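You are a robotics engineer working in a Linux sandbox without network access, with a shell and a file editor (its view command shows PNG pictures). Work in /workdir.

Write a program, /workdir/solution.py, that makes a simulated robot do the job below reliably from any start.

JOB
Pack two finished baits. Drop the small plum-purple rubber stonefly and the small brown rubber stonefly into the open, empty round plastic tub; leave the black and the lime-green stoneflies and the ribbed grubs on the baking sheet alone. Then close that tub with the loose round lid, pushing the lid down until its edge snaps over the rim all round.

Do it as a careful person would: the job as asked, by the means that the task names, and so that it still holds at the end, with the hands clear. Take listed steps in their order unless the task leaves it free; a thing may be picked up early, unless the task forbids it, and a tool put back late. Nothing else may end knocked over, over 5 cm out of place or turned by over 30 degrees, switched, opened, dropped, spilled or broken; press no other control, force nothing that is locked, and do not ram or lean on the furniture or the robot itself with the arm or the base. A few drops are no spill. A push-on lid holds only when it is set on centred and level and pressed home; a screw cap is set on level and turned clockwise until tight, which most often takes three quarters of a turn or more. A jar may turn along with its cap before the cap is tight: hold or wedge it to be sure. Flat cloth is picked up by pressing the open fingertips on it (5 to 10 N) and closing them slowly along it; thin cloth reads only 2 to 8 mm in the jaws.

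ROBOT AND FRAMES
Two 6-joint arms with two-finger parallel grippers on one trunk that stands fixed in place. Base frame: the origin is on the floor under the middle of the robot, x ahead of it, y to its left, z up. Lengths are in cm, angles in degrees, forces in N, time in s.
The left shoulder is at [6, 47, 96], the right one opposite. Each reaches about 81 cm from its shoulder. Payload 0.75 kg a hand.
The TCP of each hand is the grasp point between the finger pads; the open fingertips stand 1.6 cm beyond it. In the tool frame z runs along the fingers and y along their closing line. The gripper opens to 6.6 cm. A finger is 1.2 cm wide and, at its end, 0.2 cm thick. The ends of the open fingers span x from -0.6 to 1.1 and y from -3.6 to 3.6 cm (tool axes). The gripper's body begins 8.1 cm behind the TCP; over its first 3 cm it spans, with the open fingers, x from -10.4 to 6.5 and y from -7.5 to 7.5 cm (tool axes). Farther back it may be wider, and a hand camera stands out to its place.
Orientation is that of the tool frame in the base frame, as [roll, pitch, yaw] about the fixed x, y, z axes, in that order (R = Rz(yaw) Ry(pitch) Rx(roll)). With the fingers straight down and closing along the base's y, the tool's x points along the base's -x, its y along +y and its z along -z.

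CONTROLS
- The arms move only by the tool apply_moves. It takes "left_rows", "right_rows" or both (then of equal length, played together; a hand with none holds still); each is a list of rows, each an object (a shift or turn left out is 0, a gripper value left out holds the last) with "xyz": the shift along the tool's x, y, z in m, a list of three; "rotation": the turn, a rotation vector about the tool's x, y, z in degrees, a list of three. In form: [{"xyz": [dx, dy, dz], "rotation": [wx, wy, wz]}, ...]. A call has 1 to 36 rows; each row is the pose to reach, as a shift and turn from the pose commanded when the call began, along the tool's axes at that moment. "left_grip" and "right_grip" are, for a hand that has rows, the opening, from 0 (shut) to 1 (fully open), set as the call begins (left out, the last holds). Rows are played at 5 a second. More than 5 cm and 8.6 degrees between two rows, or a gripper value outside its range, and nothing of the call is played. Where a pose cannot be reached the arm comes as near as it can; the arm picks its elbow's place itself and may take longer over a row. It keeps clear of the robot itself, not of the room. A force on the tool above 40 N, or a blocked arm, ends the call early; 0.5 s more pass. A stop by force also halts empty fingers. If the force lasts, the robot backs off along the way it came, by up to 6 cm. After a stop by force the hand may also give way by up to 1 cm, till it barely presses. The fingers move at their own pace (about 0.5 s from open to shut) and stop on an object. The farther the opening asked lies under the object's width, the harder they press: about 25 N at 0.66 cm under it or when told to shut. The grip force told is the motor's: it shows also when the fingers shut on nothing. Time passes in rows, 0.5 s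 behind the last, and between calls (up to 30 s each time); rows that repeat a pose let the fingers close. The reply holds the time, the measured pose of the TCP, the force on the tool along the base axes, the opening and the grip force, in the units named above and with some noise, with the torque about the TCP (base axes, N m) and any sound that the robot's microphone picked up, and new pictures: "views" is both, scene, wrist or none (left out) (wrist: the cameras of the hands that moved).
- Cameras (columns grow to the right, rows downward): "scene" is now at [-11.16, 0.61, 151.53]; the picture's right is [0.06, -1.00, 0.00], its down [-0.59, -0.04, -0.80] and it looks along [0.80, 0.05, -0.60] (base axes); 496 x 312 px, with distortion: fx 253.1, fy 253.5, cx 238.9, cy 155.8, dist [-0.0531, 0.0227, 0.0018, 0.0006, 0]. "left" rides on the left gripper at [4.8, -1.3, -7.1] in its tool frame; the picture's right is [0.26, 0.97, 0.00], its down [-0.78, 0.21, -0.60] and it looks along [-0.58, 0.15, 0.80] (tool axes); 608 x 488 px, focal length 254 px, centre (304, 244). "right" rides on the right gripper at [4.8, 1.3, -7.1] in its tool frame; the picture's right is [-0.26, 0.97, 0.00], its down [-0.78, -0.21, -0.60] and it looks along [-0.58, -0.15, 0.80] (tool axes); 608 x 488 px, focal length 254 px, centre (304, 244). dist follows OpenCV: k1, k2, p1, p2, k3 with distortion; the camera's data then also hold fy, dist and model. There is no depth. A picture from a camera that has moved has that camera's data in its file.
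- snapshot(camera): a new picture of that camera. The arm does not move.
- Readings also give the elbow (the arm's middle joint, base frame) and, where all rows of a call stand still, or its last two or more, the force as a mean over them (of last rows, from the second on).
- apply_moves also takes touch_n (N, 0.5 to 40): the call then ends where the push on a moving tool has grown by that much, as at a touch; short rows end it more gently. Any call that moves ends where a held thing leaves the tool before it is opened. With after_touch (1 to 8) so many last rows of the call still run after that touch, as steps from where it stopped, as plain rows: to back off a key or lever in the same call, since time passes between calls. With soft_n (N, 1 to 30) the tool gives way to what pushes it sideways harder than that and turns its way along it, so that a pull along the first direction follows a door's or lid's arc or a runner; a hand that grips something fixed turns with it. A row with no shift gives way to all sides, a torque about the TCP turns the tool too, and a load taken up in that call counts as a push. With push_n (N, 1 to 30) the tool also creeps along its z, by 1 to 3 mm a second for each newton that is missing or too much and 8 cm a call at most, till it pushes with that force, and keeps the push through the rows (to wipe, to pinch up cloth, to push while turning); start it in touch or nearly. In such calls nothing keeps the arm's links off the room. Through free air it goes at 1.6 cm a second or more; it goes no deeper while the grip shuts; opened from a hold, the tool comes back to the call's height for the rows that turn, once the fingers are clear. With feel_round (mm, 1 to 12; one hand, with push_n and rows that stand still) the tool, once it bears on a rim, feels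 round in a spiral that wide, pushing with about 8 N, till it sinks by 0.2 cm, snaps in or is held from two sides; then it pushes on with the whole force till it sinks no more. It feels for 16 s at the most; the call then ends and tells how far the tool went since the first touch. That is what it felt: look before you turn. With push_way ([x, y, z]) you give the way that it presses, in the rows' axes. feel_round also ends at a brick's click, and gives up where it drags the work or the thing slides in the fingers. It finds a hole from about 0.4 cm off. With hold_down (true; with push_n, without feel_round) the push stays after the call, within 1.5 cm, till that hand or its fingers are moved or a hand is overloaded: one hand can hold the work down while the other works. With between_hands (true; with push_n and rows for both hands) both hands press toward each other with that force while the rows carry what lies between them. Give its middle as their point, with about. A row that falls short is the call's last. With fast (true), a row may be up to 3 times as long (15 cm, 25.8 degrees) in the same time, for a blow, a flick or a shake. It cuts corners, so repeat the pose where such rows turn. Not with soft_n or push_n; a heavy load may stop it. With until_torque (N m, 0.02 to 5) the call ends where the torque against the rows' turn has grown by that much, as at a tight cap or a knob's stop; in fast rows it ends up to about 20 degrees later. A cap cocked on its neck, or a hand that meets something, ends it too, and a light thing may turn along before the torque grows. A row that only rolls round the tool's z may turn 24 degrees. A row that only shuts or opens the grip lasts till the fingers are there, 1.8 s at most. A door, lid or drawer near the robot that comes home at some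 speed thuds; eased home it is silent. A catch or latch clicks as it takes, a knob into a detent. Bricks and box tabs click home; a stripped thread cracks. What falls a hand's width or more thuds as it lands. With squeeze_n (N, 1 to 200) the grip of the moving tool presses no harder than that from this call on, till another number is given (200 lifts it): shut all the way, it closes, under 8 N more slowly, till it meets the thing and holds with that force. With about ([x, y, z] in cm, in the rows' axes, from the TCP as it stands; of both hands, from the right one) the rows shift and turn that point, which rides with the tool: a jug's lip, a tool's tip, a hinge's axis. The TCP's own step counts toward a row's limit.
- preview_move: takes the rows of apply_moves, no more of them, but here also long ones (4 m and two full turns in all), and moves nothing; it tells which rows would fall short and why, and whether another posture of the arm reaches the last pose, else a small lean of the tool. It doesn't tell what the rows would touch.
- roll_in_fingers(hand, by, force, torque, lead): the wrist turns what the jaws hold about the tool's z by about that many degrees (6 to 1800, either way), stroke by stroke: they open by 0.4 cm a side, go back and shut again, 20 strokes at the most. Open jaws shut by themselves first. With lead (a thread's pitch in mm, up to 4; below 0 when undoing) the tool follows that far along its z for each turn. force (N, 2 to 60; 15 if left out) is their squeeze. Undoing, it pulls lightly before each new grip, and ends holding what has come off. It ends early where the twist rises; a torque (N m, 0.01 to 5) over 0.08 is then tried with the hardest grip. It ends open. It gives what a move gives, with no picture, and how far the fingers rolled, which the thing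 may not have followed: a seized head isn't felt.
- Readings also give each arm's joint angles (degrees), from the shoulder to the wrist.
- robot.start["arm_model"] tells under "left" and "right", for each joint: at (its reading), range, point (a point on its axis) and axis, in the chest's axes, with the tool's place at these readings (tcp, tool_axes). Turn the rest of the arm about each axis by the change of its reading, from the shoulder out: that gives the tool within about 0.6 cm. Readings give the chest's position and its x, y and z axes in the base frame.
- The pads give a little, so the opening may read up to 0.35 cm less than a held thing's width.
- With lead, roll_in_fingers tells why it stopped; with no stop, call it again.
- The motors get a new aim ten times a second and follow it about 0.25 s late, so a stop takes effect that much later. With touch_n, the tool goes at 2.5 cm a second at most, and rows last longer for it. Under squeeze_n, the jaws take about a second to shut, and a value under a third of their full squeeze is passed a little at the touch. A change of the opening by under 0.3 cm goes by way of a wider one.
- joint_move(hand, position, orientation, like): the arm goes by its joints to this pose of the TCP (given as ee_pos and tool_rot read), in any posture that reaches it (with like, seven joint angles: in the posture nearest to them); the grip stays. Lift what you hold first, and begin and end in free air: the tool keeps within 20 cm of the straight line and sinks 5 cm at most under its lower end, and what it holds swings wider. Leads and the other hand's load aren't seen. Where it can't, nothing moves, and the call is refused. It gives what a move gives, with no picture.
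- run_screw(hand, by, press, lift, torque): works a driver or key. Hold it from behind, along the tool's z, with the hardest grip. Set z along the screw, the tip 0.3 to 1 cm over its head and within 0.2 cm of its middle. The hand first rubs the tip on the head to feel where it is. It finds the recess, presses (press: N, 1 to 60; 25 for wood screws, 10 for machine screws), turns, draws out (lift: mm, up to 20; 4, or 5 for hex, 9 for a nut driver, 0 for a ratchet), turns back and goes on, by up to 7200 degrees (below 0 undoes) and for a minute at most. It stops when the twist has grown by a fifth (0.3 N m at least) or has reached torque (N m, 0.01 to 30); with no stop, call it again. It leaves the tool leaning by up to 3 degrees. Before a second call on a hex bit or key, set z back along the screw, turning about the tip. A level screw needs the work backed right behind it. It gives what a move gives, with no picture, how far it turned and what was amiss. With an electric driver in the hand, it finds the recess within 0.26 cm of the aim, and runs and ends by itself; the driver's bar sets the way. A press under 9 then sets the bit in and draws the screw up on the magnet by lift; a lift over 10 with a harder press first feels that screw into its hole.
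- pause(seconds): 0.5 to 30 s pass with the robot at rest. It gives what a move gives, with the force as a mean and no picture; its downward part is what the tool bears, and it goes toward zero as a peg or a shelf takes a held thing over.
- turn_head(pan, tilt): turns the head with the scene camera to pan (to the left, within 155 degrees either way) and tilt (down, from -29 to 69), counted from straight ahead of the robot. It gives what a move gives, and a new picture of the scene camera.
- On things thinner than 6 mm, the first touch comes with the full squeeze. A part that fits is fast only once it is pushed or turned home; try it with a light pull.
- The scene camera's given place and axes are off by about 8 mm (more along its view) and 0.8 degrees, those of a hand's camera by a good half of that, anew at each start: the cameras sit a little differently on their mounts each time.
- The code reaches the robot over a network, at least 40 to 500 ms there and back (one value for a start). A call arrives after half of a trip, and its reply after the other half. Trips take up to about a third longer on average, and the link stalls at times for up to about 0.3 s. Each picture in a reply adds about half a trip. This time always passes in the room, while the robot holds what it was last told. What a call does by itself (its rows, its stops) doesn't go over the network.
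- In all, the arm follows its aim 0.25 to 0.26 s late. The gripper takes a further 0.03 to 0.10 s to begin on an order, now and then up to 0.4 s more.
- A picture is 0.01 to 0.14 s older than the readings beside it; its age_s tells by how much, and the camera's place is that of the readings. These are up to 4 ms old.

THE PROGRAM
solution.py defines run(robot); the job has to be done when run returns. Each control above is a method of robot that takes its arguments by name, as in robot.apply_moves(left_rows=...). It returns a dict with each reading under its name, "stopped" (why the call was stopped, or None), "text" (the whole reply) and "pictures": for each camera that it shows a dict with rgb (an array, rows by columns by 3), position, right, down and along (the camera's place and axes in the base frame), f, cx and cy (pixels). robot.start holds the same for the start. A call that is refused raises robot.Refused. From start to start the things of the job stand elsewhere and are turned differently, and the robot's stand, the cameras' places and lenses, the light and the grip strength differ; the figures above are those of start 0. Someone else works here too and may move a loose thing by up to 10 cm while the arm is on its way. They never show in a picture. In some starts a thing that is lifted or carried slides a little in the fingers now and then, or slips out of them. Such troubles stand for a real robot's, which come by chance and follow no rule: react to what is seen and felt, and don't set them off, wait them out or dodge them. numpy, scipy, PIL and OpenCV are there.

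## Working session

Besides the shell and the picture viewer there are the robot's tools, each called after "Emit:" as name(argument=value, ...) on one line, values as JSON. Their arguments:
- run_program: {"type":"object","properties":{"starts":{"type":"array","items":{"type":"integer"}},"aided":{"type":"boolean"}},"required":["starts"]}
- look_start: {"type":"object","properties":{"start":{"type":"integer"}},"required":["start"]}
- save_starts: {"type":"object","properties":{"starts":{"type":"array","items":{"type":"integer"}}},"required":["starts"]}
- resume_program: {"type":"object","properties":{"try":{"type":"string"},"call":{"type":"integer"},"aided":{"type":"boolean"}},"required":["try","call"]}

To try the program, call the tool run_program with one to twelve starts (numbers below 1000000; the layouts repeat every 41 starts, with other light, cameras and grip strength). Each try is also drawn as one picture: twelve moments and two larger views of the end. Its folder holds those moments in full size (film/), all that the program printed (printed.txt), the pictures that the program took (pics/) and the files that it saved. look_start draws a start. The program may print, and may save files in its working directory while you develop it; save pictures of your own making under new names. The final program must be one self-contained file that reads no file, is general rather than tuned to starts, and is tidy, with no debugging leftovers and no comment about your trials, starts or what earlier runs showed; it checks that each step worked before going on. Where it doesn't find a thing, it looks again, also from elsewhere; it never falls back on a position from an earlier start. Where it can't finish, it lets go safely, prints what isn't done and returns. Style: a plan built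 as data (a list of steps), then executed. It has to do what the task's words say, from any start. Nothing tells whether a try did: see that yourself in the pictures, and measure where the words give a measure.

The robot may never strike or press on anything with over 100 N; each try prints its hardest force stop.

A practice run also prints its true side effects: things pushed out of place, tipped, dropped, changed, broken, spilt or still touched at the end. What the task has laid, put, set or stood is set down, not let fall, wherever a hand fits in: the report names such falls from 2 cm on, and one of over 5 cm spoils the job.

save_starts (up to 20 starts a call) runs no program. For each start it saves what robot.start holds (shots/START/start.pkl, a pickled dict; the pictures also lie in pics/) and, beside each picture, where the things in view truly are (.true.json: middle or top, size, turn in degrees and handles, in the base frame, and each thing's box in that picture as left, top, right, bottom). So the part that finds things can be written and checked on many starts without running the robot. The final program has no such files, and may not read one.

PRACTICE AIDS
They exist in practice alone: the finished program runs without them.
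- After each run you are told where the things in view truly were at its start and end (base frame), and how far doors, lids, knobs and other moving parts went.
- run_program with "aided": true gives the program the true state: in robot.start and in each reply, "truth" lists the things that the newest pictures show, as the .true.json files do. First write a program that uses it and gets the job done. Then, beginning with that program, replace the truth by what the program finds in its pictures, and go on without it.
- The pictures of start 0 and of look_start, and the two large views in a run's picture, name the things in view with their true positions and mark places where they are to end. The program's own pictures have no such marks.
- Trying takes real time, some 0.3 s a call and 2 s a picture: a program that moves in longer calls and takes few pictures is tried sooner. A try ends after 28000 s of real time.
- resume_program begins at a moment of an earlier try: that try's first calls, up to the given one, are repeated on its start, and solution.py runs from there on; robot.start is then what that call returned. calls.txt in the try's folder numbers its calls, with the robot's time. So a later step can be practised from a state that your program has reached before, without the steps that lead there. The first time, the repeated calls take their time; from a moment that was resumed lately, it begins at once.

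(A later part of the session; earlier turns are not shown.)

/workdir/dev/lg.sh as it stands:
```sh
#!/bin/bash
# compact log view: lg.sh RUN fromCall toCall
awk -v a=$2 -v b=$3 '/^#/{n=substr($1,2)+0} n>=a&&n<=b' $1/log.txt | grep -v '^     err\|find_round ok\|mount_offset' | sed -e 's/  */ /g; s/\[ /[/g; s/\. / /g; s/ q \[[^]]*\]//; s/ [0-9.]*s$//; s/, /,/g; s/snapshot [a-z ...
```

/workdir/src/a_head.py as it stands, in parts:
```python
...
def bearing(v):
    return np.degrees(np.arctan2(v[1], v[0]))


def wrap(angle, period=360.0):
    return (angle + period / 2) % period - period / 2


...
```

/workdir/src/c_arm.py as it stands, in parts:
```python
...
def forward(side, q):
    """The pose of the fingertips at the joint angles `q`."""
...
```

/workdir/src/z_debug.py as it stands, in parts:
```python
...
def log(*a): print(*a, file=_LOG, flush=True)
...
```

Emit:
run_program(starts=[246,287,410,451,255,257,258,259,260,261], aided=true)

```text
start 246: the program ran to its end; ended at 310 s after 156 calls; force stops 0; side effects: none; picture: runs/077_start246/film.png
truly, at the start (base frame, cm): plum stonefly middle [54.7, 14.6, 94.3], turned 140.0 degrees; bait tub middle [46.1, 1.4, 97.0], turned 109.0 degrees; brown stonefly middle [36.6, 15.2, 94.3], turned 14.0 degrees
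truly, at the end (base frame, cm): bait tub middle [46.1, 3.2, 97.0], turned 107.0 degrees
truly, parts that move: hook drawer slides from 0 (shut) to 300 (open) mm: 0 at the start, 0 to 0 on the way, 0 at the end; tool drawer slides from 0 (shut) to 300 (open) mm: 0 at the start, 0 to 0 on the way, 0 at the end
done

start 287: the program ran to its end; ended at 279 s after 156 calls; force stops 0; side effects: none; picture: runs/077_start287/film.png
truly, at the start (base frame, cm): plum stonefly middle [54.7, 14.6, 94.3], turned 140.0 degrees; bait tub middle [46.1, 1.4, 97.0], turned 109.0 degrees; brown stonefly middle [36.6, 15.2, 94.3], turned 14.0 degrees
truly, at the end (base frame, cm): bait tub middle [45.9, 2.9, 97.0], turned 106.0 degrees
truly, parts that move: hook drawer slides from 0 (shut) to 300 (open) mm: 0 at the start, 0 to 0 on the way, 0 at the end; tool drawer slides from 0 (shut) to 300 (open) mm: 0 at the start, 0 to 0 on the way, 0 at the end
done

start 410: the program ran to its end; ended at 280 s after 149 calls; force stops 0; side effects: none; picture: runs/077_start410/film.png
truly, at the start (base frame, cm): plum stonefly middle [54.7, 14.6, 94.3], turned 140.0 degrees; bait tub middle [46.1, 1.4, 97.0], turned 109.0 degrees; brown stonefly middle [36.6, 15.2, 94.3], turned 14.0 degrees
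truly, at the end (base frame, cm): bait tub middle [46.3, 2.5, 97.0], turned 107.0 degrees
truly, parts that move: hook drawer slides from 0 (shut) to 300 (open) mm: 0 at the start, 0 to 0 on the way, 0 at the end; tool drawer slides from 0 (shut) to 300 (open) mm: 0 at the start, 0 to 0 on the way, 0 at the end
pick up the brown stonefly: the brown stonefly is no longer where it was
done

start 451: the program ran to its end; ended at 308 s after 146 calls; force stops 0; side effects: none; picture: runs/077_start451/film.png
truly, at the start (base frame, cm): plum stonefly middle [54.7, 14.6, 94.3], turned 140.0 degrees; bait tub middle [46.1, 1.4, 97.0], turned 109.0 degrees; brown stonefly middle [36.6, 15.2, 94.3], turned 14.0 degrees
truly, at the end (base frame, cm): bait tub middle [46.6, 1.1, 97.0], turned 115.0 degrees
truly, parts that move: hook drawer slides from 0 (shut) to 300 (open) mm: 0 at the start, 0 to 0 on the way, 0 at the end; tool drawer slides from 0 (shut) to 300 (open) mm: 0 at the start, 0 to 0 on the way, 0 at the end
pick up the plum stonefly: the plum stonefly is no longer where it was
done

start 255: the program ran to its end; ended at 354 s after 176 calls; force stops 0; side effects: none; picture: runs/077_start255/film.png
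truly, at the start (base frame, cm): plum stonefly middle [52.5, 13.5, 94.3], turned -157.0 degrees; bait tub middle [41.6, 12.4, 97.0], turned 7.0 degrees; brown stonefly middle [32.0, 19.1, 94.3], turned 58.0 degrees; tool drawer middle [48.6, -37.4, 83.5], slid to 0.0 (shut 0.0, open 30.0); jug cap middle [66.9, 12.0, 101.2], turned -90.0 degrees; tub lid middle [47.0, -10.0, 94.6], turned -90.0 degrees; hook drawer middle [48.6, 5.4, 83.5], slid to 0.0 (shut 0.0, open 30.0); tub lid middle [67.9, 9.7, 99.9], turned -90.0 degrees
truly, at the end (base frame, cm): bait tub middle [40.5, 12.5, 97.0], turned 9.0 degrees; tub lid middle [40.5, 12.5, 99.6], turned -81.0 degrees; tool drawer middle [48.6, -37.4, 83.5], slid to 0.0 (shut 0.0, open 30.0)
truly, parts that move: tool drawer slides from 0 (shut) to 300 (open) mm: 0 at the start, 0 to 0 on the way, 0 at the end; hook drawer slides from 0 (shut) to 300 (open) mm: 0 at the start, 0 to 0 on the way, 0 at the end
pick up the plum stonefly: the jaws did not shut on the plum stonefly
pick up the plum stonefly: the left arm was stopped: stopped in row 2 (left hand): the held thing left the tool; the commanded pose is now the measured one
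done

start 257: the program ran to its end; ended at 270 s after 131 calls; force stops 0; side effects: none; picture: runs/077_start257/film.png
truly, at the start (base frame, cm): plum stonefly middle [48.7, 27.2, 94.3], turned 152.0 degrees; bait tub middle [37.2, 11.0, 97.0], turned 17.0 degrees; brown stonefly middle [28.8, 22.4, 94.3], turned -106.0 degrees; tool drawer middle [43.6, -32.4, 83.5], slid to 0.0 (shut 0.0, open 30.0); jug cap middle [61.9, 17.0, 101.2], turned -90.0 degrees; tub lid middle [42.0, -5.0, 94.6], turned -90.0 degrees; tub lid middle [62.9, 14.7, 99.9], turned -90.0 degrees; hook drawer middle [43.6, 10.4, 83.5], slid to 0.0 (shut 0.0, open 30.0); plastisol puck middle [62.9, 14.7, 96.7], turned -90.0 degrees; bait tub middle [62.9, 14.7, 97.4], turned -90.0 degrees; chartreuse bottle cap middle [56.0, -82.0, 108.0], turned -90.0 degrees
truly, at the end (base frame, cm): bait tub middle [35.9, 11.8, 97.0], turned 18.0 degrees; tool drawer middle [43.6, -32.4, 83.5], slid to 0.0 (shut 0.0, open 30.0); tub lid middle [35.9, 11.8, 99.6], turned -82.0 degrees; chartreuse bottle cap middle [56.0, -82.0, 108.0], turned -90.0 degrees
truly, parts that move: tool drawer slides from 0 (shut) to 300 (open) mm: 0 at the start, 0 to 0 on the way, 0 at the end; hook drawer slides from 0 (shut) to 300 (open) mm: 0 at the start, 0 to 0 on the way, 0 at the end
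done

start 258: the program ran to its end; ended at 267 s after 131 calls; force stops 0; side effects: none; picture: runs/077_start258/film.png
truly, at the start (base frame, cm): plum stonefly middle [42.1, 19.2, 94.3], turned 173.0 degrees; bait tub middle [40.0, 10.3, 97.0], turned -87.0 degrees; brown stonefly middle [41.4, 30.1, 94.3], turned -106.0 degrees; tool drawer middle [43.6, -32.4, 83.5], slid to 0.0 (shut 0.0, open 30.0); jug cap middle [61.9, 17.0, 101.2], turned -90.0 degrees; tub lid middle [42.0, -5.0, 94.6], turned -90.0 degrees; tub lid middle [62.9, 14.7, 99.9], turned -90.0 degrees; hook drawer middle [43.6, 10.4, 83.5], slid to 0.0 (shut 0.0, open 30.0); plastisol puck middle [62.9, 14.7, 96.7], turned -90.0 degrees; bait tub middle [62.9, 14.7, 97.4], turned -90.0 degrees; chartreuse bottle cap middle [56.0, -82.0, 108.0], turned -90.0 degrees
truly, at the end (base frame, cm): bait tub middle [39.1, 10.1, 97.0], turned -82.0 degrees; tool drawer middle [43.6, -32.4, 83.5], slid to 0.0 (shut 0.0, open 30.0); tub lid middle [39.1, 10.1, 99.6], turned -74.0 degrees; chartreuse bottle cap middle [56.0, -82.0, 108.0], turned -90.0 degrees
truly, parts that move: tool drawer slides from 0 (shut) to 300 (open) mm: 0 at the start, 0 to 0 on the way, 0 at the end; hook drawer slides from 0 (shut) to 300 (open) mm: 0 at the start, 0 to 0 on the way, 0 at the end
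done

start 259: the program ran to its end; ended at 342 s after 150 calls; force stops 0; side effects: none; picture: runs/077_start259/film.png
truly, at the start (base frame, cm): plum stonefly middle [33.9, 13.0, 94.3], turned -75.0 degrees; bait tub middle [34.0, -8.1, 97.0], turned -121.0 degrees; brown stonefly middle [44.7, 13.6, 94.3], turned 108.0 degrees; tub lid middle [42.0, -25.0, 94.6], turned -90.0 degrees; hook drawer middle [43.6, -9.6, 83.5], slid to 0.0 (shut 0.0, open 30.0); jug cap middle [61.9, -3.0, 101.2], turned -90.0 degrees; tub lid middle [62.9, -5.3, 99.9], turned -90.0 degrees; plastisol puck middle [62.9, -5.3, 96.7], turned -90.0 degrees; bait tub middle [62.9, -5.3, 97.4], turned -90.0 degrees
truly, at the end (base frame, cm): plum stonefly middle [33.2, -7.1, 94.7], turned -38.0 degrees; bait tub middle [32.8, -7.7, 97.0], turned -120.0 degrees; brown stonefly middle [32.9, -8.1, 94.7], turned -46.0 degrees; tool drawer middle [43.6, -52.4, 83.5], slid to 0.0 (shut 0.0, open 30.0); tub lid middle [32.8, -7.7, 99.6], turned -90.0 degrees
truly, parts that move: hook drawer slides from 0 (shut) to 300 (open) mm: 0 at the start, 0 to 0 on the way, 0 at the end; tool drawer slides from 0 (shut) to 300 (open) mm: 0 at the start, 0 to 0 on the way, 0 at the end
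pick up the brown stonefly: the brown stonefly is no longer where it was
done

start 260: the program ran to its end; ended at 287 s after 130 calls; force stops 0; side effects: none; picture: runs/077_start260/film.png
truly, at the start (base frame, cm): plum stonefly middle [39.5, 31.3, 94.3], turned 179.0 degrees; bait tub middle [34.3, 11.1, 97.0], turned -23.0 degrees; brown stonefly middle [31.2, 26.1, 94.3], turned -125.0 degrees; tool drawer middle [43.6, -32.4, 83.5], slid to 0.0 (shut 0.0, open 30.0); jug cap middle [61.9, 17.0, 101.2], turned -90.0 degrees; tub lid middle [62.9, 14.7, 99.9], turned -90.0 degrees; hook drawer middle [43.6, 10.4, 83.5], slid to 0.0 (shut 0.0, open 30.0); plastisol puck middle [62.9, 14.7, 96.7], turned -90.0 degrees; bait tub middle [62.9, 14.7, 97.4], turned -90.0 degrees; tub lid middle [42.0, -5.0, 94.6], turned -90.0 degrees; chartreuse bottle cap middle [56.0, -82.0, 108.0], turned -90.0 degrees
truly, at the end (base frame, cm): bait tub middle [33.1, 11.7, 97.0], turned -21.0 degrees; tool drawer middle [43.6, -32.4, 83.5], slid to 0.0 (shut 0.0, open 30.0); tub lid middle [33.1, 11.7, 99.6], turned -89.0 degrees
truly, parts that move: tool drawer slides from 0 (shut) to 300 (open) mm: 0 at the start, 0 to 0 on the way, 0 at the end; hook drawer slides from 0 (shut) to 300 (open) mm: 0 at the start, 0 to 0 on the way, 0 at the end
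done

start 261: the program ran to its end; ended at 292 s after 154 calls; force stops 0; side effects: none; picture: runs/077_start261/film.png
truly, at the start (base frame, cm): plum stonefly middle [39.5, 28.7, 94.3], turned -86.0 degrees; bait tub middle [45.7, 10.4, 97.0], turned 119.0 degrees; brown stonefly middle [39.2, 23.5, 94.3], turned 36.0 degrees; tool drawer middle [48.6, -37.4, 83.5], slid to 0.0 (shut 0.0, open 30.0); jug cap middle [66.9, 12.0, 101.2], turned -90.0 degrees; tub lid middle [47.0, -10.0, 94.6], turned -90.0 degrees; hook drawer middle [48.6, 5.4, 83.5], slid to 0.0 (shut 0.0, open 30.0)
truly, at the end (base frame, cm): bait tub middle [43.3, 10.5, 97.0], turned 121.0 degrees; tool drawer middle [48.6, -37.4, 83.5], slid to 0.0 (shut 0.0, open 30.0); tub lid middle [43.3, 10.5, 99.6], turned -82.0 degrees
truly, parts that move: tool drawer slides from 0 (shut) to 300 (open) mm: 0 at the start, 0 to 0 on the way, 0 at the end; hook drawer slides from 0 (shut) to 300 (open) mm: 0 at the start, 0 to 0 on the way, 0 at the end
pick up the brown stonefly: the brown stonefly is no longer where it was
done
```

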